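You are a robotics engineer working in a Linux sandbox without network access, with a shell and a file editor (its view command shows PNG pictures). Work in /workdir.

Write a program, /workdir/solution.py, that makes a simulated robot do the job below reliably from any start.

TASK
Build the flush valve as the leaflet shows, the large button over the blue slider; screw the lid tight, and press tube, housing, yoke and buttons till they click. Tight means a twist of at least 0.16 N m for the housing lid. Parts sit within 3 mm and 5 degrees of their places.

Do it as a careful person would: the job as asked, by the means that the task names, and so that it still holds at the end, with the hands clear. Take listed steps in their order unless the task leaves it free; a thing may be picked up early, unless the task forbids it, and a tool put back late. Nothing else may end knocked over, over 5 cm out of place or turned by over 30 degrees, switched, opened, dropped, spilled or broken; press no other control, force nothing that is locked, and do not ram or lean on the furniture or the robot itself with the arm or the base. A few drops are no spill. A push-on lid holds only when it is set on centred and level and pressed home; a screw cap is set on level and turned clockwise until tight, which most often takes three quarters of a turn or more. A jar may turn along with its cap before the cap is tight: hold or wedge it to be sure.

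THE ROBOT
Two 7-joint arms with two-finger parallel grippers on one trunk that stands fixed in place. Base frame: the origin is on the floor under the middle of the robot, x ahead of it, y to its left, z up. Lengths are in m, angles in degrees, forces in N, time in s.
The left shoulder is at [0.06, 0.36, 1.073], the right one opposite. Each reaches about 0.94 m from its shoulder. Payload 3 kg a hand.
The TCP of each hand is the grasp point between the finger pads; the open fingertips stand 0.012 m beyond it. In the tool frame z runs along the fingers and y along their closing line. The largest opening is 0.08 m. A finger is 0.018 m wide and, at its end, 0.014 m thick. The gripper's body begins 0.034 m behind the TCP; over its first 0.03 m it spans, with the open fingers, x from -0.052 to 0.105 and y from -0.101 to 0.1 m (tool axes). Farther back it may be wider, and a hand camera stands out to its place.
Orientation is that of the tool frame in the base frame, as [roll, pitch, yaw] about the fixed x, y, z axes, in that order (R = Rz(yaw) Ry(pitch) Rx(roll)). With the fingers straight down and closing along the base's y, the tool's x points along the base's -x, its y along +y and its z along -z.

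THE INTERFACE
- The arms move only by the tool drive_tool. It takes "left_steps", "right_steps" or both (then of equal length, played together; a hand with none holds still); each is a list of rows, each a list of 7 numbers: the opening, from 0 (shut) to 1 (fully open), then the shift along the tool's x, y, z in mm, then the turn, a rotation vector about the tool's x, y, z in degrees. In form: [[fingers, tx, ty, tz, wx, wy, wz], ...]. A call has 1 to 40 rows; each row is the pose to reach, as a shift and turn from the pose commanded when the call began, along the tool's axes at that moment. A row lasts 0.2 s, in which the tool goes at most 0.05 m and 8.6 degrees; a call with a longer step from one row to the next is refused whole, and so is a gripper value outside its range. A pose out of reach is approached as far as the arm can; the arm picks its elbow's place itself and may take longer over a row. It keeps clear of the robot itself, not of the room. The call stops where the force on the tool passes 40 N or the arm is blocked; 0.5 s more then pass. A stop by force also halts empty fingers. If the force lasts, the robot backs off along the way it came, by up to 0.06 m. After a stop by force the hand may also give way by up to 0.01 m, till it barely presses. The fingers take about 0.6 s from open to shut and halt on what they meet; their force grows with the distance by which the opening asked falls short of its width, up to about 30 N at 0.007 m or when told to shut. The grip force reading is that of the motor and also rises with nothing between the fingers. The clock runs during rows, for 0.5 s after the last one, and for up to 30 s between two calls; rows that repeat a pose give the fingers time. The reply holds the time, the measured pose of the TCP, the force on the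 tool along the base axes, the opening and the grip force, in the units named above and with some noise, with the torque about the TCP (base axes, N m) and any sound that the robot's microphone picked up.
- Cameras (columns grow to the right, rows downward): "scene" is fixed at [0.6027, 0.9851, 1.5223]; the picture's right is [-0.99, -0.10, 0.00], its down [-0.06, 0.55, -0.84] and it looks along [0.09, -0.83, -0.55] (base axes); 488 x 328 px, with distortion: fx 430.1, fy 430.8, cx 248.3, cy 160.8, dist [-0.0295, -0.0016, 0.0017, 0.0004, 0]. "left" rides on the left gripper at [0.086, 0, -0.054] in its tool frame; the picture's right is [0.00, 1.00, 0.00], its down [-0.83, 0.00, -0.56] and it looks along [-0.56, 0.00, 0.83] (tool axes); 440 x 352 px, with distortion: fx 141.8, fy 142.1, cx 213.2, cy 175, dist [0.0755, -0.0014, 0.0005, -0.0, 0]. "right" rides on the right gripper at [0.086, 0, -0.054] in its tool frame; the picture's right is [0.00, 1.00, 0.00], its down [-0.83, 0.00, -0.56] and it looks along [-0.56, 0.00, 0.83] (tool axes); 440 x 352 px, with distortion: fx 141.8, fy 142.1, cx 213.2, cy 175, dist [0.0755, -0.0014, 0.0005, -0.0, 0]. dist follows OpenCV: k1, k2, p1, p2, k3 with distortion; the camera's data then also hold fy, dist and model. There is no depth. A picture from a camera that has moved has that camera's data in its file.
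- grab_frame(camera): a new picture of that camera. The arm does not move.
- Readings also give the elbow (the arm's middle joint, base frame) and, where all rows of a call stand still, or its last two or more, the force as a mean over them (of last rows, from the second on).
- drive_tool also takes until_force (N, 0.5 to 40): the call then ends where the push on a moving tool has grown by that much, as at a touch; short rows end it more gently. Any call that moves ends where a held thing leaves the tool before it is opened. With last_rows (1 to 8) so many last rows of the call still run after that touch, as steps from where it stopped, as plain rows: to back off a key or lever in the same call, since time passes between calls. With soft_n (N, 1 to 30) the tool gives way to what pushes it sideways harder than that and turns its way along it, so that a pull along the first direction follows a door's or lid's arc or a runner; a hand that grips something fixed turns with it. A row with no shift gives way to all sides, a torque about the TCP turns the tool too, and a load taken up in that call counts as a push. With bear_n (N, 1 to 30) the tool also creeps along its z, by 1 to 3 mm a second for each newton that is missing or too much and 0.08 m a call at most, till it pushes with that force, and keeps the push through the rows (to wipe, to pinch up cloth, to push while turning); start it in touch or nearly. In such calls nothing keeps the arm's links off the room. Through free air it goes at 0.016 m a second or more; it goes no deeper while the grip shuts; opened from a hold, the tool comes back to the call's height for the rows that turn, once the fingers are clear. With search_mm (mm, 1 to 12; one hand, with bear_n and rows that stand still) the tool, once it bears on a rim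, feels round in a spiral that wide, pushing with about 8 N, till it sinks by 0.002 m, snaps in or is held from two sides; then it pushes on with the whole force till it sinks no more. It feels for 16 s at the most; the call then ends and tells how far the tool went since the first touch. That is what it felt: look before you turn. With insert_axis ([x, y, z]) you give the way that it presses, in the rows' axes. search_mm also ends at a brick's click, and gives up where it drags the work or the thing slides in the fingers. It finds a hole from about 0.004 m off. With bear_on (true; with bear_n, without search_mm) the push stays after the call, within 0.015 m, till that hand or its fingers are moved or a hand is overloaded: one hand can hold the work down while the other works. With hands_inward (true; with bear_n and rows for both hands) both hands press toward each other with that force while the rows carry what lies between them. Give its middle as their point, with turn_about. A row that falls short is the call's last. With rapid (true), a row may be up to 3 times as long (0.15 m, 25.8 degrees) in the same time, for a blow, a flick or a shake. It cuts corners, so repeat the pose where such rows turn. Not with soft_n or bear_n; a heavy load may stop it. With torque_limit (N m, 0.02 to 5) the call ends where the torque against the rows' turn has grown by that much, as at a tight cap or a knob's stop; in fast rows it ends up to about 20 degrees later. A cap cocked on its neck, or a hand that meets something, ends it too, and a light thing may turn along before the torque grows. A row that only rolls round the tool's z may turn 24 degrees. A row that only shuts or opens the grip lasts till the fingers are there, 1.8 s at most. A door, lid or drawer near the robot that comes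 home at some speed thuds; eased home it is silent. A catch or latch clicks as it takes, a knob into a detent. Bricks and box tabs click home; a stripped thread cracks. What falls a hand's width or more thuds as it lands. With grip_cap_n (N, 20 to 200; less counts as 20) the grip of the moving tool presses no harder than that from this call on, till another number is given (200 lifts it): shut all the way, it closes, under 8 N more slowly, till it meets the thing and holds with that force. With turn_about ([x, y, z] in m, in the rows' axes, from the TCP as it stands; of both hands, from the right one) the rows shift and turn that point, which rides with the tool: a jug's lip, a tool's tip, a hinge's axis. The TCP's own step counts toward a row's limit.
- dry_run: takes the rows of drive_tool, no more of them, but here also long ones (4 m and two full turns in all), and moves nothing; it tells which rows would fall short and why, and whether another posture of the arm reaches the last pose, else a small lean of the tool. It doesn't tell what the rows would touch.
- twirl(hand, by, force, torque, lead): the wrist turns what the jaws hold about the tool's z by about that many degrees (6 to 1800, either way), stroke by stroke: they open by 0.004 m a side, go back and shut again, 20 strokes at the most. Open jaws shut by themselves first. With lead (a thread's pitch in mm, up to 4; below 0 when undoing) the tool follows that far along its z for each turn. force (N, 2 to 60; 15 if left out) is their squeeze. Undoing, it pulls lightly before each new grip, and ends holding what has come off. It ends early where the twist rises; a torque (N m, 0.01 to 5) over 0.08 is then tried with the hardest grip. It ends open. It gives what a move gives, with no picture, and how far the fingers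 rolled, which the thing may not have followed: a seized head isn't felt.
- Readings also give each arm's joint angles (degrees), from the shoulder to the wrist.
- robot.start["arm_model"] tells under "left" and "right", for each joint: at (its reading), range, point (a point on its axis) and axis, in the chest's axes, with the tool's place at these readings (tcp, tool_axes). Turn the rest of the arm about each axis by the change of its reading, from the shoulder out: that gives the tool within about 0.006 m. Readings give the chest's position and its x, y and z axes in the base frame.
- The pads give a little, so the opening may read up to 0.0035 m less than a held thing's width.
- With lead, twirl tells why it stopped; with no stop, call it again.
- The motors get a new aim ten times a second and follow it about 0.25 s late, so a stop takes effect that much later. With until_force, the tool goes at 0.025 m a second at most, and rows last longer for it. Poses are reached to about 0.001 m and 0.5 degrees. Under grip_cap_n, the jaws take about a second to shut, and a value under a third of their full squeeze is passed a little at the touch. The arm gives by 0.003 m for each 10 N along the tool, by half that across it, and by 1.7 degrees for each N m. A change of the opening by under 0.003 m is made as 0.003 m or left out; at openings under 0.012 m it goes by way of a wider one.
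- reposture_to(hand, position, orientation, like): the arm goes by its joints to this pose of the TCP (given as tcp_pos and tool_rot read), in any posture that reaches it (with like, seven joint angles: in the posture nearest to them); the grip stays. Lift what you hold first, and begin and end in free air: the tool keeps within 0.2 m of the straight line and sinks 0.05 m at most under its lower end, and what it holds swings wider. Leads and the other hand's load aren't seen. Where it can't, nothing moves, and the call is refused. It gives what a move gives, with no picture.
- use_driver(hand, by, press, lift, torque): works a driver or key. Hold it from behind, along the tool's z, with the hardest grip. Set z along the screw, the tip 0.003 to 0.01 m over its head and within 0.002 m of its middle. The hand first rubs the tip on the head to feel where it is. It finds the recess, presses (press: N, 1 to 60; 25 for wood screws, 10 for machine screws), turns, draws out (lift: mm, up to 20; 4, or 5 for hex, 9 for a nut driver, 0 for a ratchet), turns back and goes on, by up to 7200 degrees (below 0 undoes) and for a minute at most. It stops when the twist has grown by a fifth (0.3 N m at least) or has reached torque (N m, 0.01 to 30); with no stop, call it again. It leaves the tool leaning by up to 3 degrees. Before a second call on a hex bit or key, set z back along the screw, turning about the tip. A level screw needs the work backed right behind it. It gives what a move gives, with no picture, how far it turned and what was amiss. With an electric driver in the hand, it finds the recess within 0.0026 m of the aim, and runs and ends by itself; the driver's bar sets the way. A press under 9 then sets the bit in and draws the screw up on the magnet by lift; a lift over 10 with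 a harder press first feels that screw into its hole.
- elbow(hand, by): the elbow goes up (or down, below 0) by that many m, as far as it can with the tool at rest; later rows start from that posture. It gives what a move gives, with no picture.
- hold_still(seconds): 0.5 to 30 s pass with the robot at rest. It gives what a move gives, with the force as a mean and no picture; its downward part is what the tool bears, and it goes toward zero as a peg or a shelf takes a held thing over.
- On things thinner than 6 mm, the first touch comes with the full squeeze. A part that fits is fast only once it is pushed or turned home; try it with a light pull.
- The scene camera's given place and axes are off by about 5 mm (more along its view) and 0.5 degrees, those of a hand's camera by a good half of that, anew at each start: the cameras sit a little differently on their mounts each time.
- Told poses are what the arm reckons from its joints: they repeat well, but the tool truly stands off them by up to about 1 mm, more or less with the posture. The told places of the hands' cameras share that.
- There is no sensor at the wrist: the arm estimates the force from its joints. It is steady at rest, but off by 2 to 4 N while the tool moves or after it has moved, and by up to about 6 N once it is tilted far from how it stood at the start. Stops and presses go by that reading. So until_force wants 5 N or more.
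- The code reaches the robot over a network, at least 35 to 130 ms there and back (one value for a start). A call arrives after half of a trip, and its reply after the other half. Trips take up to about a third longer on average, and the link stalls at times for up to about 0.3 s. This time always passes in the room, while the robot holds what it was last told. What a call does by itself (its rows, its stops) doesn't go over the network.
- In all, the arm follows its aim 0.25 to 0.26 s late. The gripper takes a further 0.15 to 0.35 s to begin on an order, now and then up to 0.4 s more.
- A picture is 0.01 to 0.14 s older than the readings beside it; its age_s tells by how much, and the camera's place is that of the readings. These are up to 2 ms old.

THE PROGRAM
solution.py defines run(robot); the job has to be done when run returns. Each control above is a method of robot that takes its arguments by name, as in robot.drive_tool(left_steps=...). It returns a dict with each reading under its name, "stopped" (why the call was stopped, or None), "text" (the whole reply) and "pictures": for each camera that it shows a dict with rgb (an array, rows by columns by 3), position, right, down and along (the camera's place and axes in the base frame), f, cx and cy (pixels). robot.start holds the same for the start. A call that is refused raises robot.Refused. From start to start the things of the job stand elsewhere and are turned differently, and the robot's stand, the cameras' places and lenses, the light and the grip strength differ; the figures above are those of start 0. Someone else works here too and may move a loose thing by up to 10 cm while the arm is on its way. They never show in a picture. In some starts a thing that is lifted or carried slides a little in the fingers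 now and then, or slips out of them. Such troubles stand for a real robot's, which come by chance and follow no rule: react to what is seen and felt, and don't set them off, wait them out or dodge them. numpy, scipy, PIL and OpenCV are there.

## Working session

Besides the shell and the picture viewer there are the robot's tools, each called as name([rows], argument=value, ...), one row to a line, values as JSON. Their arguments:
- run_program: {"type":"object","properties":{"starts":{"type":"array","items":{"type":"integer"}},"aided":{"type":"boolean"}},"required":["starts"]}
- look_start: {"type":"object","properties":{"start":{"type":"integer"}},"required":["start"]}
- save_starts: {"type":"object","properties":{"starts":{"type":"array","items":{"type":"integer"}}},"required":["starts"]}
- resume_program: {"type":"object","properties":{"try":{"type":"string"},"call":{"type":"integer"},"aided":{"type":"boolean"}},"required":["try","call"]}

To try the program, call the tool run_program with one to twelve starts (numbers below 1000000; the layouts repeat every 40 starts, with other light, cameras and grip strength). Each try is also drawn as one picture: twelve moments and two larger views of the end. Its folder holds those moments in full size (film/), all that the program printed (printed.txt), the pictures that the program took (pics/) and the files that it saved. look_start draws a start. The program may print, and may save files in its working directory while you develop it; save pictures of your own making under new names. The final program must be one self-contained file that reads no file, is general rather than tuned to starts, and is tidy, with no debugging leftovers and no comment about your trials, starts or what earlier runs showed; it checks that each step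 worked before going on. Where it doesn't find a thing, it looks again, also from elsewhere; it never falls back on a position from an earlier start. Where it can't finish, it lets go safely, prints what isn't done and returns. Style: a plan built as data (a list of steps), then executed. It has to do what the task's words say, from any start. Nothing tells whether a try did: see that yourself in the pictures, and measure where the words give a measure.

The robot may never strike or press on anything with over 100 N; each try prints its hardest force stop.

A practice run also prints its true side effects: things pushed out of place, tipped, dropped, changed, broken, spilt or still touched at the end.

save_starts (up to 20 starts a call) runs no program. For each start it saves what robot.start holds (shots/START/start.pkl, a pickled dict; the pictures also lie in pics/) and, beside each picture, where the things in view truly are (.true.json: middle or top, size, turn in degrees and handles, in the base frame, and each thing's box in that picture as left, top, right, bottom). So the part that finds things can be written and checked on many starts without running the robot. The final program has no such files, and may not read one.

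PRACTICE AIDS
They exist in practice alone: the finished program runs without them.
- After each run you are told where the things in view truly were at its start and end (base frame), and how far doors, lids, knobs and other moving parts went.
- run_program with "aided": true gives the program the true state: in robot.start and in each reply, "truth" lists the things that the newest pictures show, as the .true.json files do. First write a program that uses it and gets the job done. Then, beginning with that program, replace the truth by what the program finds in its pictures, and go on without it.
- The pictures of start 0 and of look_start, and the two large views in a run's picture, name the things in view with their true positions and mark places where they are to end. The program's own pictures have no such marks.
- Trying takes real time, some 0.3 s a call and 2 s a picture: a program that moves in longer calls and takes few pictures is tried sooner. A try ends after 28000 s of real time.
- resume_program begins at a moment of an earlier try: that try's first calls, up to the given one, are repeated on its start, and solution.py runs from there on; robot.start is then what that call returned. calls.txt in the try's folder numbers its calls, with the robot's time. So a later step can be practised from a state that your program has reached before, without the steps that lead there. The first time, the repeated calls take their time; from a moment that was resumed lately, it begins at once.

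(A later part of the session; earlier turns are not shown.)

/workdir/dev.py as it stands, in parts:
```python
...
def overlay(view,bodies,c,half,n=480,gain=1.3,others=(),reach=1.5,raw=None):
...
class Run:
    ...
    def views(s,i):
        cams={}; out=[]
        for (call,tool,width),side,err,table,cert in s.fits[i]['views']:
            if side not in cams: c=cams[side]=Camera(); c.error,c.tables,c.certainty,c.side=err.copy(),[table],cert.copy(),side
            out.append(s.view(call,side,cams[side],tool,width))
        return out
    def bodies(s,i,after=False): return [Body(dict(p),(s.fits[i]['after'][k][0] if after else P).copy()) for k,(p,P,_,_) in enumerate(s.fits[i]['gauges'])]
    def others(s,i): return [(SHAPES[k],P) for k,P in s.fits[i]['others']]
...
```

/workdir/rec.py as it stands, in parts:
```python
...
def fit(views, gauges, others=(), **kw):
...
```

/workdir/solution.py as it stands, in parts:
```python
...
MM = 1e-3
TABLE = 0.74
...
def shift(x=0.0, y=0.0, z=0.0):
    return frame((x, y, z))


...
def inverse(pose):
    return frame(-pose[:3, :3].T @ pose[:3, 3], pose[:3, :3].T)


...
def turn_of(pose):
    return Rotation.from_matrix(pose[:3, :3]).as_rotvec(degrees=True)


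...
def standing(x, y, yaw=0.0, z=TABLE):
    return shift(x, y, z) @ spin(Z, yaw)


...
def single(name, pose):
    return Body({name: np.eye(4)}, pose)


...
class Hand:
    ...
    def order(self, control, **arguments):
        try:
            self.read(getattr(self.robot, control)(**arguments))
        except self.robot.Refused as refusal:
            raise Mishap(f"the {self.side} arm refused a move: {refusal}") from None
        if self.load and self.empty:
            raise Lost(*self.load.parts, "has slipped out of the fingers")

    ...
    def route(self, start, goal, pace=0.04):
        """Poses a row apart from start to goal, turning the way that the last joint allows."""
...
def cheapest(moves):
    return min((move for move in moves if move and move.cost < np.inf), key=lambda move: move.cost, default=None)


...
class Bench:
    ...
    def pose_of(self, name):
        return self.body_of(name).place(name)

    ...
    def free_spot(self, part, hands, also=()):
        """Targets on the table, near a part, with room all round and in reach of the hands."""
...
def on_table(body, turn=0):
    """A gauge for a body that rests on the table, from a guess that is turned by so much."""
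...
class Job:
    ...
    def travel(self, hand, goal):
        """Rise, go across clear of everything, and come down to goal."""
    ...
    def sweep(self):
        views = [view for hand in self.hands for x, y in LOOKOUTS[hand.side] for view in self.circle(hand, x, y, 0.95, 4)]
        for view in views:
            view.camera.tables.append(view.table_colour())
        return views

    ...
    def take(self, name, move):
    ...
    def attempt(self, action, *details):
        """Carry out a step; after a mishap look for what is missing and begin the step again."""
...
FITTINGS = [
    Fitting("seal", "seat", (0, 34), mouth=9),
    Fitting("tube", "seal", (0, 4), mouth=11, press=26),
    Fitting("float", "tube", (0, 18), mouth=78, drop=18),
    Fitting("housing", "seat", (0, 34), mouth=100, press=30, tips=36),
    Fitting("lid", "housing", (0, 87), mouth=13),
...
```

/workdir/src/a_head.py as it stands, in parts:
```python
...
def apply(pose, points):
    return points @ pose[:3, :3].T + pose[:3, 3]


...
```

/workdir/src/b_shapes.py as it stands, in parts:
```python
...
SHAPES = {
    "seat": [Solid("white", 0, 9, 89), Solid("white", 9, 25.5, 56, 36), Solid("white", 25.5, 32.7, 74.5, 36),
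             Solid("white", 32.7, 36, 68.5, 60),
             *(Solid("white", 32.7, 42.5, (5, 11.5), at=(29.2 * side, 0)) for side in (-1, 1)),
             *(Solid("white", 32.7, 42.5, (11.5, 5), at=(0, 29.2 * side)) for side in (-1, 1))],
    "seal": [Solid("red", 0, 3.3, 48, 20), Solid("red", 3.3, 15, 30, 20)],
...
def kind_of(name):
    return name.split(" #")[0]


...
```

```bash
cd /workdir; sed -n 190,208p runs/022_start56/trace.txt | cut -c1-230; echo; sed -n 300,325p runs/022_start57/trace.txt | cut -c1-230; echo;  sed -n 328,350p runs/022_start58/trace.txt | cut -c1-230; echo; sed -n 40,56p runs/022_start59/trace.txt | cut -c1-230; echo; sed -n 335,360p runs/022_start60/trace.txt | cut -c1-230
```

```text
VERIFY housing cpu22
   #158 t296 r n10  p[0.7242, -0.0411, 0.9041] F[-0.5, 1.0, 0.0] Tz-0.04 w0.066 q44,5,-4,59,-163  
   #160 t299 r n8  p[0.7238, -0.0406, 0.9042] F[-0.3, 0.0, -0.2] Tz0.06 w0.066 q45,-15,12,60,-51  
   #162 t301 r n8  p[0.7241, -0.0408, 0.9045] F[-1.9, -1.0, -0.8] Tz0.08 w0.066 q50,-36,30,63,60  
  fit67 v163x3 seat..housing at[0.7248, -0.0411, 0.774] -66.2 t0 moved[0.8, 0.2, 0.0][0.0, 0.0, 0.2] sc0.64 err[-2.2, -0.1, -0.4] yaw-0 tilt0 
  fit68 v163x3 seat..float at[0.725, -0.0414, 0.796] -110.6 t0 moved[-0.2, -0.0, 0.0][0.0, 0.0, 0.9] sc0.64 err[-2.0, -0.4, -0.5] yaw3 tilt0 
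  fit68 v163x3 housing at[0.7246, -0.0411, 0.7737] -66.3 t0 moved[-0.2, -0.0, -0.3][-0.2, 0.0, -0.0] sc0.65 err[-2.2, -0.1, -0.7] yaw-0 tilt0 
  cam [-0.3, -2.8, 1.1] [-0.04, -0.03, -0.09]
PRESS housing cpu22
TAKE lid right cost 3.1 lean 32 cpu23
   #164 t306 r n21  p[0.7084, 0.0514, 0.9039] F[-0.5, -0.8, -1.7] Tz0.1 w0.0728 q72,-17,15,92,-8  
!!MISHAP the right arm fell behind on its way
TAKE lid right cost 3.1 lean 32 cpu23
   #165 t308 r n21  p[0.7071, 0.0533, 0.9043] F[0.2, -0.3, -1.2] Tz-0.05 w0.0728 q72,-17,14,92,-10  
!!MISHAP the right arm fell behind on its way
TAKE lid right cost 3.1 lean 32 cpu24
   #166 t310 r n21  p[0.7054, 0.0548, 0.9032] F[0.2, 0.2, -1.2] Tz0.15 w0.0728 q74,-16,13,94,-12  
!!MISHAP the right arm fell behind on its way
TAKE lid right cost 3.1 lean 32 cpu25

   #253 t480 r n8  p[0.7578, -0.023, 0.9039] F[-1.7, 0.8, 0.2] Tz0.04 w0.0723 q57,28,-25,68,-155  
  fit140 v254x3 seat..lid at[0.7611, -0.0215, 0.8515] -133.8 t0 moved[3.3, 1.3, 0.0][0.0, 0.0, -4.0] sc0.76 err[0.1, 1.5, -1.1] yaw54 tilt0 best3 of[61, 63, 67, 75, 69]
  fit142 v254x3 seat..lid at[0.7611, -0.0215, 0.8515] -133.9 t0 moved[0.0, 0.0, 0.0][0.0, 0.0, -0.0] sc0.76 err[0.1, 1.5, -1.1] yaw54 tilt0 
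  cam [-3.8, 0.8, -1.3] [-0.02, 0.27, 0.02]
TAKE post #1 right cost 1.6 lean 8 cpu48
   #255 t486 r n20  p[0.8026, -0.2857, 0.9076] F[-1.6, 0.4, 1.9] Tz-0.16 w0.0219 q48,16,-4,62,-95  
  fit143 v256x1 stand..post #2 at[0.8121, -0.3382, 0.748] -79.0 t0 moved[0.0, 0.7, 0.0][0.0, 0.0, 0.2] sc0.58 err[1.1, 1.8, -0.1] yaw1 tilt0 
   #257 t489 r n8  p[0.8008, -0.2853, 0.8523] F[-1.8, 1.0, 2.6] Tz-0.09 w0.0219 q52,15,-5,57,-95  
  fit144 v258x1 stand..post #2 at[0.8118, -0.3387, 0.748] -79.5 t0 moved[0.1, -0.4, 0.0][0.0, 0.0, -0.4] sc0.65 err[0.8, 1.3, -0.1] yaw1 tilt0 
   #259 t490 r n3  p[0.8028, -0.2858, 0.8524] F[-2.6, 0.3, 0.7] Tz-0.12 w0.0219 q52,16,-5,56,-95  
   #260 t492 r n9 {'until_force': 8} p[0.8027, -0.2861, 0.8182] F[-3.1, 1.1, 2.6] Tz-0.14 w0.0219 q56,15,-5,54,-95  
   #261 t494 r n1  p[0.8028, -0.286, 0.8183] F[-2.9, 0.9, 2.2] Tz-0.16 w0.0075 q56,15,-5,54,-95  
  fit145 v262x1 post #1 at[0.8033, -0.2854, 0.7481] -79.2 t0 moved[0.4, 0.1, 0.1][0.1, -0.0, -0.0] sc0.87 err[0.1, 1.6, -0.0] yaw-0 tilt0 
   #263 t495 r n6  p[0.8024, -0.2852, 0.8482] F[-2.7, 1.2, 1.1] Tz-0.21 w0.0075 q52,16,-5,56,-95  
INSERT post #1 cpu48
   #264 t499 r n17  p[0.7892, 0.0078, 0.8995] F[-1.1, -0.8, 0.4] Tz-0.01 w0.0075 q60,8,-4,61,-19  
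  fit146 v265x1 post #1 at[0.7892, 0.0077, 0.8289] -133.7 t0 moved[-0.4, -0.1, -0.4][-0.1, -0.2, 0.0] sc0.28 err[0.4, 0.9, -0.2] yaw0 tilt0 best0 of[28, 26, 8, 10]
!!MISHAP the post #1 does not sit in the fingers as it did
RELOCATE post #1 cpu48
PUT_AWAY  cpu48
SET_DOWN   cpu48
   #266 t503 r n14  p[0.6801, 0.1098, 0.8347] F[-2.3, 2.3, 1.1] Tz-0.13 w0.0075 q55,11,-7,46,-20  
   #267 t506 r n14 {'until_force': 6} p[0.6809, 0.1102, 0.8102] F[-3.0, -1.0, 3.5] Tz-0.22 w0.0075 q58,10,-8,45,-20  
   #268 t507 r n2 {'until_force': 6} p[0.6806, 0.1102, 0.8102] F[-2.4, -0.9, 7.5] Tz-0.2 w0.0075 q58,10,-8,44,-20  
   #269 t509 r n1  p[0.6805, 0.1101, 0.8101] F[-2.6, -0.7, 1.0] Tz-0.2 w0.0153 q58,10,-8,44,-20  
   #270 t510 r n6  p[0.6801, 0.1091, 0.8409] F[-2.6, 2.2, 1.0] Tz-0.17 w0.0153 q54,11,-8,46,-20  

TAKE post #1 right cost 1.2 lean 0 cpu51
   #278 t528 r n19  p[0.7751, -0.1518, 0.908] F[0.6, 2.2, 0.9] Tz0.02 w0.022 q45,4,-3,60,-48  
   #279 t532 r n17  p[0.8165, -0.2735, 0.9079] F[1.5, 1.2, 1.1] Tz0.0 w0.022 q51,-17,15,64,59  
   #280 t534 r n7  p[0.823, -0.296, 0.9083] F[-0.4, 0.4, 1.1] Tz0.01 w0.022 q53,-23,20,66,77  
  fit153 v281x1 stand..post #2 at[0.8329, -0.3481, 0.748] -80.0 t0 moved[0.6, 0.4, 0.0][0.0, 0.0, 0.9] sc0.65 err[-1.1, 1.9, -0.1] yaw0 tilt0 
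   #282 t536 r n8  p[0.8231, -0.2948, 0.8523] F[-2.1, 0.8, 0.5] Tz0.1 w0.022 q57,-21,20,61,76  
  fit154 v283x1 stand..post #2 at[0.8324, -0.3484, 0.748] -81.1 t0 moved[0.6, -0.1, 0.0][0.0, 0.0, -1.1] sc0.85 err[-1.6, 1.6, -0.1] yaw-1 tilt0 
   #284 t538 r n3  p[0.8239, -0.2946, 0.8524] F[-1.7, 0.4, 0.1] Tz0.1 w0.022 q57,-21,20,61,77  
   #285 t540 r n9 {'until_force': 8} p[0.8238, -0.2945, 0.8181] F[-0.2, 0.9, 1.2] Tz0.05 w0.022 q61,-21,21,58,77  
   #286 t541 r n1  p[0.8238, -0.2944, 0.8182] F[-0.1, 0.3, 1.5] Tz0.07 w0.0074 q61,-21,21,58,77  
  fit155 v287x1 post #1 at[0.8237, -0.2948, 0.748] -81.4 t0 moved[-0.3, 0.2, -0.0][-0.1, 0.1, -0.0] sc0.76 err[-0.3, 1.1, -0.1] yaw-0 tilt0 
   #288 t543 r n6  p[0.8239, -0.2947, 0.8479] F[0.4, 1.0, -0.3] Tz-0.08 w0.0074 q58,-21,20,60,78  
INSERT post #1 cpu51
   #289 t548 r n21  p[0.7767, -0.0245, 0.9017] F[-0.7, 2.1, 1.2] Tz0.02 w0.0074 q59,-5,5,69,17  
  fit157 v290x1 post #1 at[0.7771, -0.0242, 0.8283] 6.3 t0 moved[0.0, 0.2, -0.2][0.1, -0.0, 0.0] sc0.09 err[-1.8, -0.4, -3.8] yaw-1 tilt1 best1 of[7, 9, 0, 0]
!!MISHAP the post #1 does not sit in the fingers as it did
RELOCATE post #1 cpu51
PUT_AWAY  cpu51
SET_DOWN   cpu51
   #291 t551 r n13  p[0.81, -0.159, 0.8357] F[-0.4, 0.3, 0.9] Tz-0.05 w0.0074 q60,-8,8,60,11  
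   #292 t554 r n14 {'until_force': 6} p[0.8104, -0.1587, 0.81] F[-1.4, 1.3, 3.8] Tz0.02 w0.0074 q62,-8,8,58,12  
   #293 t555 r n1 {'until_force': 6} p[0.8104, -0.1587, 0.8099] F[-0.4, 1.4, 5.6] Tz-0.04 w0.0074 q62,-8,8,58,11  
   #294 t557 r n1  p[0.8103, -0.1587, 0.81] F[-0.4, 1.1, 0.5] Tz-0.04 w0.0156 q62,-8,8,58,12  

   #36 t74 r n19  p[0.6583, 0.0091, 0.8344] F[0.2, -1.2, -0.6] Tz0.1 w0.044 q44,-10,9,48,-39  
   #37 t78 r n17  p[0.6198, 0.0582, 0.8344] F[0.4, 0.3, 0.1] Tz0.09 w0.044 q47,-26,25,50,53  
  fit11 v38x1 seal at[0.62, 0.0575, 0.74] -90.0 t0 moved[-0.1, -1.5, 0.0][0.0, 0.0, 0.0] sc0.90 err[1.0, -2.5, -0.5] yaw-37 tilt0 
   #39 t81 r n8  p[0.6198, 0.0578, 0.7804] F[0.1, 0.3, 1.9] Tz0.18 w0.044 q52,-24,27,45,52  
  fit12 v40x1 seal at[0.62, 0.0579, 0.74] -90.0 t0 moved[-0.0, 0.4, 0.0][0.0, 0.0, 0.0] sc0.81 err[1.0, -2.1, -0.5] yaw-37 tilt0 
   #41 t82 r n3  p[0.6197, 0.0578, 0.7803] F[-0.8, 0.5, 2.2] Tz0.16 w0.044 q52,-24,27,45,52  
   #42 t84 r n6 {'until_force': 8} p[0.6198, 0.0583, 0.7587] F[-0.5, 0.2, 0.5] Tz0.12 w0.044 q55,-23,27,44,52  
   #43 t85 r n1  p[0.62, 0.0583, 0.759] F[-0.9, -0.2, 1.5] Tz0.11 w0.024 q55,-23,27,44,52  S 1 the held thing left the tool; the commanded pose is now 
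  fit13 v44x1 seal at[0.6204, 0.0581, 0.74] -90.1 t0 moved[0.2, -0.2, -0.0][-0.2, 0.1, -0.0] sc0.39 err[1.4, -2.0, -0.5] yaw-37 tilt0 
   #45 t87 r n6  p[0.6196, 0.0584, 0.789] F[0.0, 0.8, 0.5] Tz-0.04 w0.024 q51,-24,26,46,52  
INSERT seal cpu18
   #46 t90 r n13  p[0.7081, -0.0561, 0.8136] F[-0.6, -0.7, 0.1] Tz0.07 w0.024 q54,-32,32,52,84  
  fit15 v47x1 seal at[0.7082, -0.0569, 0.793] -135.6 t0 moved[0.2, -0.7, 1.4][0.2, -0.1, 0.0] sc0.29 err[1.2, -1.9, -2.5] yaw-38 tilt0 best1 of[26, 29, 14, 11]
!!MISHAP the seal does not sit in the fingers as it did
RELOCATE seal cpu18
PUT_AWAY  cpu18
SET_DOWN   cpu18

  fit152 v282x1 stand..post #2 at[0.8618, -0.3569, 0.748] -122.6 t0 moved[1.4, -0.8, 0.0][0.0, 0.0, -1.2] sc0.81 err[-0.2, -0.9, -0.1] yaw-2 tilt0 
   #283 t563 r n8  p[0.8608, -0.3575, 0.8531] F[-0.4, 0.2, 1.0] Tz-0.01 w0.0213 q62,1,7,60,-62  
  fit153 v284x1 stand..post #2 at[0.8617, -0.3566, 0.748] -122.9 t0 moved[0.2, 0.1, 0.0][0.0, 0.0, -0.2] sc0.76 err[-0.3, -0.6, -0.1] yaw-2 tilt0 
   #285 t564 r n3  p[0.8617, -0.3559, 0.8522] F[-0.7, -0.4, 1.7] Tz-0.03 w0.0213 q62,1,7,60,-62  
   #286 t566 r n9 {'until_force': 8} p[0.862, -0.356, 0.8183] F[1.2, 1.1, 1.0] Tz0.09 w0.0213 q66,2,6,58,-62  
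   #287 t568 r n1  p[0.8622, -0.356, 0.8188] F[1.5, 0.9, 0.9] Tz0.06 w0.0073 q66,2,6,58,-62  
  fit154 v288x1 post #2 at[0.8617, -0.3571, 0.7476] -122.8 t0 moved[0.0, -0.5, -0.4][0.1, -0.2, -0.0] sc0.83 err[-0.2, 0.0, -0.5] yaw-1 tilt0 
   #289 t569 r n6  p[0.8618, -0.3559, 0.8484] F[-1.0, 0.8, 0.6] Tz-0.09 w0.0073 q63,2,6,60,-61  
INSERT post #2 cpu53
PUT_AWAY  cpu53
SET_DOWN   cpu53
   #290 t572 r n8  p[0.8306, -0.4296, 0.8362] F[0.5, -0.1, 0.4] Tz0.07 w0.0073 q55,-0,9,50,-56  
   #291 t575 r n14 {'until_force': 6} p[0.8302, -0.4289, 0.8108] F[-1.4, 0.2, 1.3] Tz0.18 w0.0073 q58,-2,11,48,-57  S 14 touch was asked; the commanded pose now lies on the row
   #292 t576 r n1 {'until_force': 6} p[0.8311, -0.4298, 0.8105] F[-2.0, -0.3, 5.7] Tz0.17 w0.0073 q58,-2,11,49,-57  
   #293 t577 r n1  p[0.8313, -0.4298, 0.8092] F[-0.1, 0.1, 0.9] Tz0.09 w0.0154 q58,-2,11,48,-58  
   #294 t579 r n6  p[0.8311, -0.4297, 0.844] F[-0.8, 0.1, 0.8] Tz-0.03 w0.0154 q54,-2,10,51,-57  
!!MISHAP the post #2 has to be taken anew
TAKE post #2 right cost 1.0 lean 0 cpu54
   #295 t582 r n9  p[0.8302, -0.4307, 0.9001] F[0.0, 1.1, 1.2] Tz0.0 w0.0213 q53,-6,5,65,-52  
  fit155 v296x1 post #2 at[0.8306, -0.4307, 0.74] -135.9 t0 moved[0.1, -0.1, 0.0][0.0, 0.0, -0.6] sc0.92 err[-0.4, -0.7, -0.1] yaw-1 tilt0 
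   #297 t584 r n8  p[0.8303, -0.4313, 0.844] F[-0.5, -0.1, 0.5] Tz0.05 w0.0213 q58,-5,5,60,-52  
  fit156 v298x1 post #2 at[0.8305, -0.4306, 0.74] -135.9 t0 moved[-0.0, 0.1, 0.0][0.0, 0.0, -0.1] sc0.95 err[-0.5, -0.6, -0.1] yaw-1 tilt0 
   #299 t585 r n3  p[0.8309, -0.4305, 0.8442] F[-0.4, 1.0, 0.8] Tz0.04 w0.0213 q58,-5,5,60,-51  
   #300 t588 r n9 {'until_force': 8} p[0.8305, -0.4303, 0.8105] F[-0.4, 0.4, 0.8] Tz0.19 w0.0213 q61,-5,5,58,-51  
   #301 t589 r n1  p[0.8305, -0.4304, 0.8106] F[-0.3, 1.1, 1.2] Tz0.18 w0.0073 q62,-5,5,58,-52  
  fit157 v302x1 post #2 at[0.8307, -0.4301, 0.74] -135.9 t0 moved[0.7, 0.1, 0.0][0.2, 0.4, -0.0] sc0.91 err[-0.3, -0.4, -0.1] yaw0 tilt0 
```

```bash
cd /workdir; cat > t8.py <<'E'
from dev import *
ims=[]
for run,i in (('022_start57',146),('022_start58',157),('022_start59',15),('022_start53',34)):
    r=Run(run); v=r.views(i)[0]; b=r.bodies(i,True)
    c=apply(b[0].pose,Z*SHAPES[kind_of(next(iter(b[0].parts)))][-1].z[1]/2)
    ims.append(overlay(v,b,c,0.06,480,others=r.others(i)))
    ims.append(overlay(v,[],c,0.06,480))
Image.fromarray(np.vstack([np.hstack([np.array(x) for x in ims[:4]]),np.hstack([np.array(x) for x in ims[4:]])])).save('tmp/a.png')
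E
python3 t8.py; grep -l "left the tool" runs/*/trace.txt | while read f; do echo $f; grep "left the tool" $f | cut -c1-150; done
```

```text
runs/019_start42/trace.txt
   #56 t109 r n1  p[0.6068, 0.0491, 0.7585] F[-0.6, -1.6, 1.0] Tz0.04 w0.0237 q7 17  stopped in row 1 (right hand): the held thing left the tool; the 
runs/021_start45/trace.txt
   #163 t324 r n17  p[0.7129, -0.0359, 0.9069] F[-0.5, 0.0, 1.0] Tz0.01 w0.0035 q7 -130 ['heard: thud'] stopped in row 13 (right hand): the held thing
!!MISHAP the right arm did not arrive (stopped in row 13 (right hand): the held thing left the tool; the commanded pose is now the measured one)
runs/022_start53/trace.txt
   #57 t108 r n1  p[0.7142, 0.0951, 0.7587] F[-1.5, 0.1, 0.9] Tz0.19 w0.0235 q74,14,-6,57,-72  S 1 the held thing left the tool; the commanded pose is
runs/022_start59/trace.txt
   #43 t85 r n1  p[0.62, 0.0583, 0.759] F[-0.9, -0.2, 1.5] Tz0.11 w0.024 q55,-23,27,44,52  S 1 the held thing left the tool; the commanded pose is now
   #81 t146 r n1  p[0.7362, -0.2522, 0.7587] F[-1.0, 0.9, 3.3] Tz0.03 w0.0234 q50,2,-2,39,-95  S 1 the held thing left the tool; the commanded pose is
```

View /workdir/tmp/a.png

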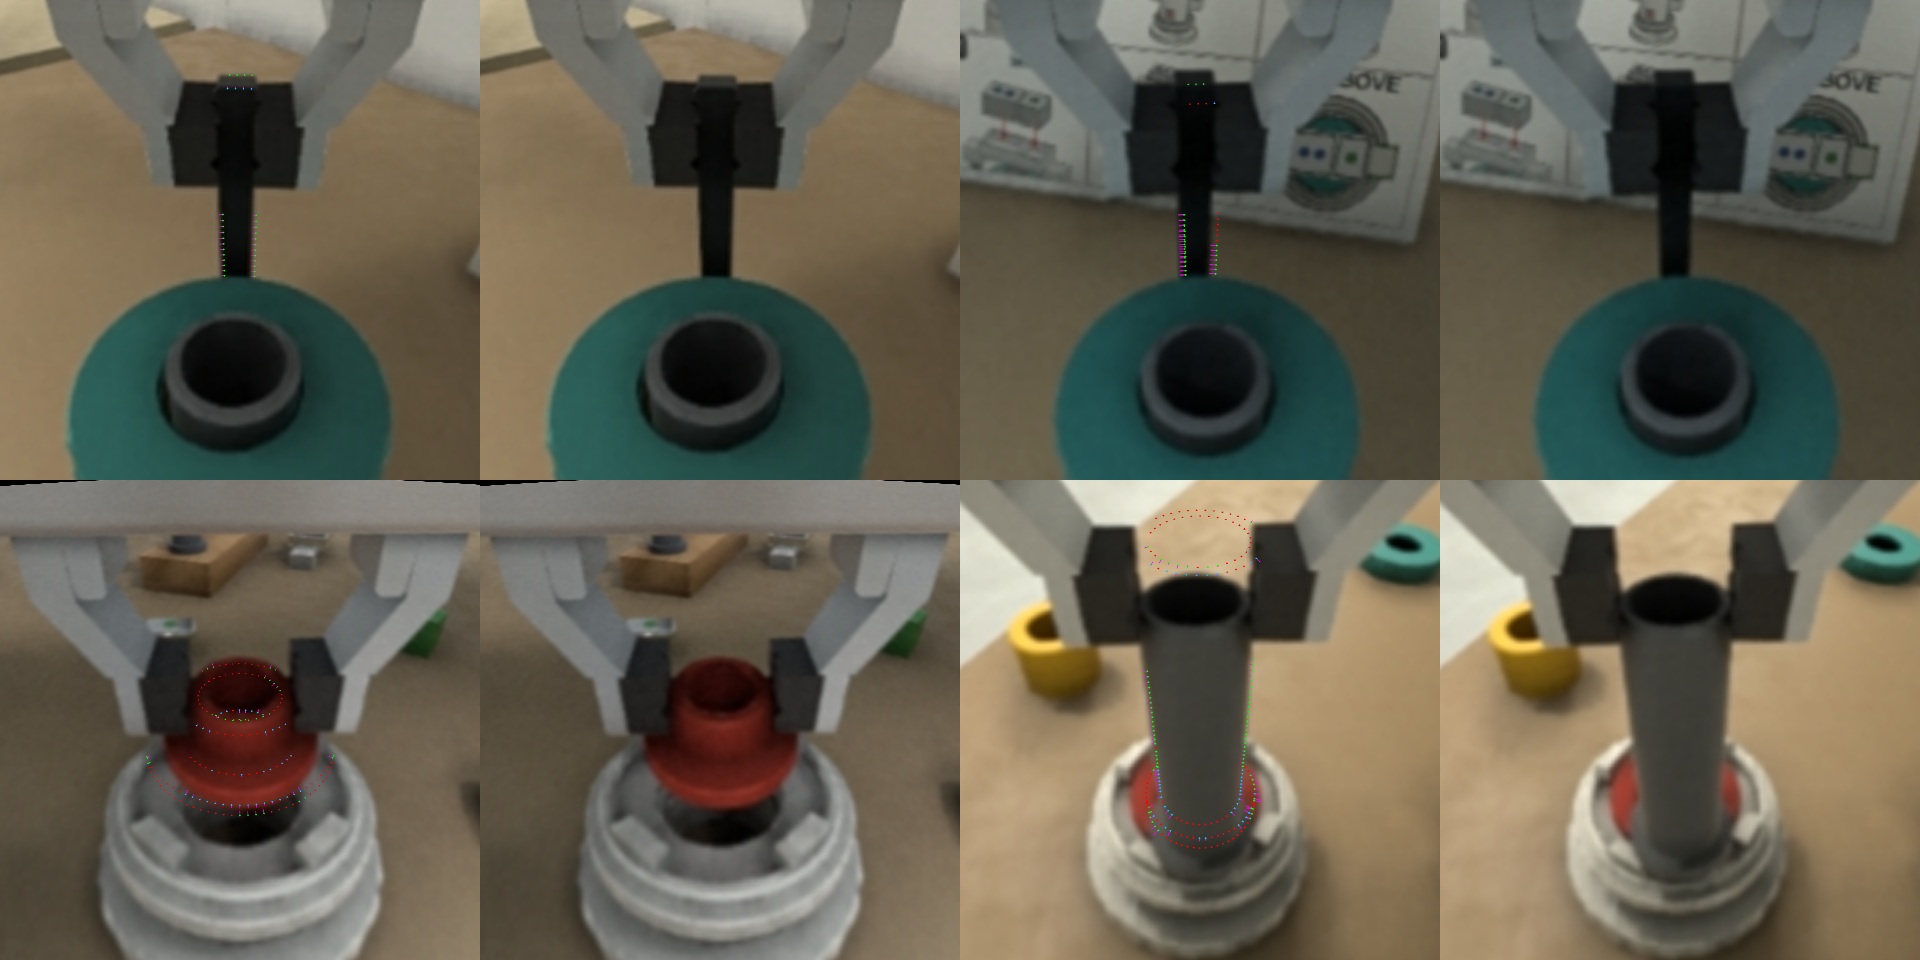

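```bash
cd /workdir; cat > t9.py <<'E'
from dev import *
# true slide of held parts in every single-view in-hand fit
for d in sorted(glob.glob('runs/02[12]_start*')):
    r=Run(os.path.basename(d)); seen={}
    for i,f in enumerate(r.fits):
        if len(f['views'])!=1 or len(f['gauges'])!=1: continue
        parts,P,slack,piv=f['gauges'][0]
        (call,tool,width),*_=f['views'][0]
        n=next(iter(parts))
        if len(parts)!=1 or np.linalg.norm(piv-tool)>1e-6 or call in seen: continue
        seen[call]=1
        k='slider' if 'slider' in n else kind_of(n)
        ts=f['truth'].get(k)
        if not ts: continue
        c=apply(P,Z*SHAPES[kind_of(n)][-1].z[1]/2); t=min(ts,key=lambda t:np.linalg.norm(c-t['centre']))
        e=(np.array(t['centre'])-c)*1000
        if abs(e[2]-0.4)>1.3 or t['tilt']>1: print(d[5:],call,n,np.round(e,1),t['tilt'],'w',[c[2]['right_grip_width'] for c in r.calls[call-5:call]])
E
python3 t9.py
```

```text
Traceback (most recent call last):
  File "/workdir/t9.py", line 4, in <module>
    r=Run(os.path.basename(d)); seen={}
  File "/workdir/dev.py", line 55, in __init__
    s.dir=f'/workdir/runs/{name}'; s.rec=L(s.dir+'/rec.pkl'); s.fits=s.rec['fits']; s.calls=s.rec['calls']
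                                         ~^^^^^^^^^^^^^^^^^^
  File "/workdir/tools.py", line 52, in L
    def L(p): return pickle.load(open(p,'rb'))
                                 ~~~~^^^^^^^^
FileNotFoundError: [Errno 2] No such file or directory: '/workdir/runs/021_start40/rec.pkl'
```

```bash
cd /workdir; sed -i "s#for d in sorted(glob.glob('runs/02\[12\]_start\*')):#for d in sorted(os.path.dirname(p) for p in glob.glob('runs/02[0-9]_start*/rec.pkl')):#" t9.py; python3 t9.py
```

```text
Traceback (most recent call last):
  File "/workdir/t9.py", line 17, in <module>
    if abs(e[2]-0.4)>1.3 or t['tilt']>1: print(d[5:],call,n,np.round(e,1),t['tilt'],'w',[c[2]['right_grip_width'] for c in r.calls[call-5:call]])
                                                                                         ~~~~^^^^^^^^^^^^^^^^^^^^
KeyError: 'right_grip_width'
```

```bash
cd /workdir; sed -i "s#c\[2\]\['right_grip_width'\]#c[2].get('right_grip_width')#" t9.py; python3 t9.py; ls runs/02*/rec.pkl
```

```text
021_start45 181 lid [-0.3  0.3  0.6] 180 w [None, 0.0721, 0.0721, 0.0572, None]
021_start45 184 lid [-1.4  0.9  0.3] 179 w [0.0572, None, 0.0572, 0.0572, None]
021_start45 208 lid [-1.3  0.5 -0.1] 180 w [None, 0.0721, 0.0721, 0.0572, None]
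021_start45 211 lid [-0.8  0.1 -0.2] 180 w [0.0572, None, 0.0572, 0.0572, None]
021_start45 222 lid [-1.6  0.1  0.8] 180 w [0.0572, 0.0572, 0.0572, 0.0572, None]
021_start45 234 lid [-0.9 -0.9  1.4] 177 w [0.0572, 0.0572, 0.0572, 0.057, None]
021_start46 59 seal [-0.5 -0.6 -1. ] 1 w [0.0255, 0.0258, 0.0258, 0.0258, None]
021_start50 281 post #2 [ 1.5 -0.  -2.7] 0 w [0.0074, None, 0.0074, 0.0074, None]
021_start50 293 post #2 [ 1.9  0.9 -3.1] 1 w [0.0074, 0.0074, 0.0074, 0.0074, None]
021_start50 305 post #2 [ 1.7  1.  -2.4] 1 w [0.0074, 0.0074, 0.0074, 0.0074, None]
021_start50 317 post #2 [ 1.1  1.  -1.6] 1 w [0.0074, 0.0074, 0.0074, 0.0074, None]
022_start53 84 tube [  2.2  -1.7 -22.5] 4 w [0.0231, None, 0.0224, 0.0224, None]
022_start53 101 tube [  1.5   0.9 -12. ] 3 w [0.0224, None, 0.0224, 0.0224, None]
022_start55 312 post #1 [  0.3  -0.5 -11.8] 1 w [0.0072, None, 0.0072, 0.0072, None]
runs/021_start45/rec.pkl
runs/021_start46/rec.pkl
runs/021_start50/rec.pkl
runs/022_start53/rec.pkl
runs/022_start54/rec.pkl
runs/022_start55/rec.pkl
runs/022_start56/rec.pkl
runs/022_start57/rec.pkl
runs/022_start58/rec.pkl
runs/022_start59/rec.pkl
runs/022_start60/rec.pkl
```

```bash
cd /workdir; python3 - <<'E'
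from dev import *
r=Run('022_start56'); print(r.calls[163][2]['text'][:1500]); print(r.calls[163][1]['right_steps'][-1])
import pprint; pprint.pprint(r.rec['start']['arm_model']['right'],width=200)
r=Run('022_start58')
for c in r.calls:
    if c[0]=='grab_frame':
        for t in c[2]['truth']:
            if t['name']=='housing lid': 
                k=(t['centre'],t['yaw'])
                if k!=globals().get('last'): print(k)
                last=k
        if last[0][2]>0.76: break
print(c[2]['truth'][0])
E
grep -h -A3 "dry_run" runs/*/printed.txt | head -20; ls old
```

```text
clock: 306.3
left_tcp_pos: [0.6291, 0.5997, 0.999]
left_tool_rot: [-179.9, 0.2, 180.0]
left_wrist_force: [-0.1, 0.7, 2.1]
left_wrist_torque: [-0.04, -0.04, -0.07]
left_grip_width: 0.066
left_grip_force: 0.1
left_joint angles: [-33.9, 16.2, 11.9, 108.5, -3.8, 55.6, -20.4]
left_elbow: [0.207, 0.438, 1.354]
right_tcp_pos: [0.7084, 0.0514, 0.9039]
right_tool_rot: [-179.8, -10.2, -142.3]
right_wrist_force: [-0.5, -0.8, -1.7]
right_wrist_torque: [-0.06, 0.02, 0.1]
right_grip_width: 0.0728
right_grip_force: 0.1
right_joint angles: [37.3, 71.9, -16.9, 26.9, 14.6, 92.3, -8.0]
right_elbow: [0.3328, -0.1818, 1.0959]
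right hand out of reach, approached as far as the arm can: row 16 (row 16: the arm is stretched; short by 0.009 m and 7.0 degrees)
right joints allow a turn about the tool's z of: [130.0, -200.0]
chest position: [-0.0001, -0.0002, 1.0728]
chest axes: [[1.0, 0.0, 0.0], [0.0, 1.0, 0.0], [0.0, 0.0, 1.0]]
[0.906222764825285, 116.70175909525942, 73.81259714240717, -0.1827993939833572, 16.52383745029432, 7.6343847974190995, -126.24352069841936]
{'at': [-0.61, -11.09, 3.95, 141.49, 1.02, 49.71, 2.69],
 'axis': [[0.0, 0.0, 1.0], [0.0106, 0.9999, 0.0], [-0.1923, 0.002, 0.9813], [-0.0569, 0.9983, -0.0132], [0.7604, 0.0348, -0.6485], [-0.0454, 0.999, 0.0003], [-0.0024, 0.0002, -1.0]],
 'point': [[0.06, -0.36, 0.0], [0.06, -0.36, 0.0], [-0.0008, -0.3594, 0.3101], [0.0801, -0.3545, 0.3259], [0.4254, -0.3373, 0.1397], [0.4254, -0.3373, 0.1397], [0.5131, -0.3333, 0.0325]],
 'range': [[-164.0, 164.0], [-99.0, 99.0], [-164.0, 164.0], [6.0, 174.0], [-164.0, 164.0], [-33.0, 179.0], [-209.0, 119.0]],
 'slides': [False, False, False, False, False, False, False],
 'tcp': [0.5129, -0.3333, -0.0675],
 'tool_axes': [[-1.0, 0.0016, 0.0024], [0.0016, 1.0, 0.0002], [-0.0024, 0.0002, -1.0]]}
([0.595, 0.275, 0.748], -105.0)
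([0.664, 0.27, 0.748], -99.0)
([0.663, 0.271, 0.748], -100.0)
([0.73, -0.04, 0.894], -127.0)
{'name': 'valve seat', 'centre': [0.731, -0.04, 0.761], 'size': [0.088, 0.088, 0.043], 'yaw': -117.0, 'tilt': 0, 'foot_top_z': [0.74, 0.783]}
e1.py
e10.py
e11.py
e12.py
e13.py
e2.py
e3.py
e4.py
e5.py
e6.py
e7.py
e8.py
e9.py
explib.py
m1.py
m2.py
meas.py
src0
t1.py
t5.py
```

```bash
cd /workdir; cat > build.sh <<'E'
#!/bin/bash
cd /workdir
if [ "$1" = final ]; then cat src/[a-z]_*.py > solution.py; else cat src/[a-z]_*.py $1 rec.py > solution.py; fi
python3 -m py_compile solution.py && python3 -m pyflakes solution.py 2>/dev/null | head; wc -l solution.py
E
mkdir -p exp; cat > exp/drop.py <<'E'


def run(robot):
    job = Job(robot); job.attempt("survey"); hand = job.right
    feet = {"seal": .80, "tube": .81, "float": .89, "housing": .89, "lid": .89, "post": .84, "blue slider": .9, "green slider": .9, "yoke": .9, "large button": .915, "small button": .915}
    for step in FITTINGS:
        name = step.part
        try:
            P = job.bench.pose_of(name)
            spots = job.bench.free_spot(single(name, P), (job.right,))
            move = cheapest(job.bench.move(h, name, spots) for h in job.hands)
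            job.take(name, move); hand = move.hand
            spot = move.target @ inverse(hand.load.pose)
            goal = shift(z=feet[kind_of(name)] - TABLE) @ spot
            job.travel(hand, shift(0, -0.1 * hand.sign * -1, 0) @ goal)
            poses = hand.route(hand.pose, shift(0, -0.06 * hand.sign, 0) @ goal, 0.03)
            steps = [inverse(hand.pose) @ p for p in poses]
            rows = [[0.0 if k < 1 else (hand.width + 0.008) / 0.08, *map(float, s[:3, 3] / MM), *map(float, turn_of(s))] for k, s in enumerate(steps + steps[-1:] * 4)]
            hand.load = None; hand.opening = hand.width + 0.008
            hand.order("drive_tool", **{hand.side + "_steps": rows})
            rep = robot.hold_still(seconds=3)
            rep = robot.grab_frame(camera=hand.side)
            key = "slider" if "slider" in name else kind_of(name)
            t = min(_TRUTH.get(key, []), key=lambda t: np.linalg.norm(np.array(t["centre"][:2]) - spot[:2, 3]), default=None)
            print(name, "from", np.round(spot[:2, 3], 3), t)
            if t: job.bench.bodies.append(single(name, standing(*t["centre"][:2], t["yaw"])))
        except Mishap as e:
            print(name, e)
    views = job.sweep()
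    fit(views, [on_table(job.bench.valve)], reaches=(2,))
    print({k: [(t["centre"], t["tilt"]) for t in v] for k, v in _TRUTH.items()})
E
./build.sh exp/drop.py
```

```text
1455 solution.py
```

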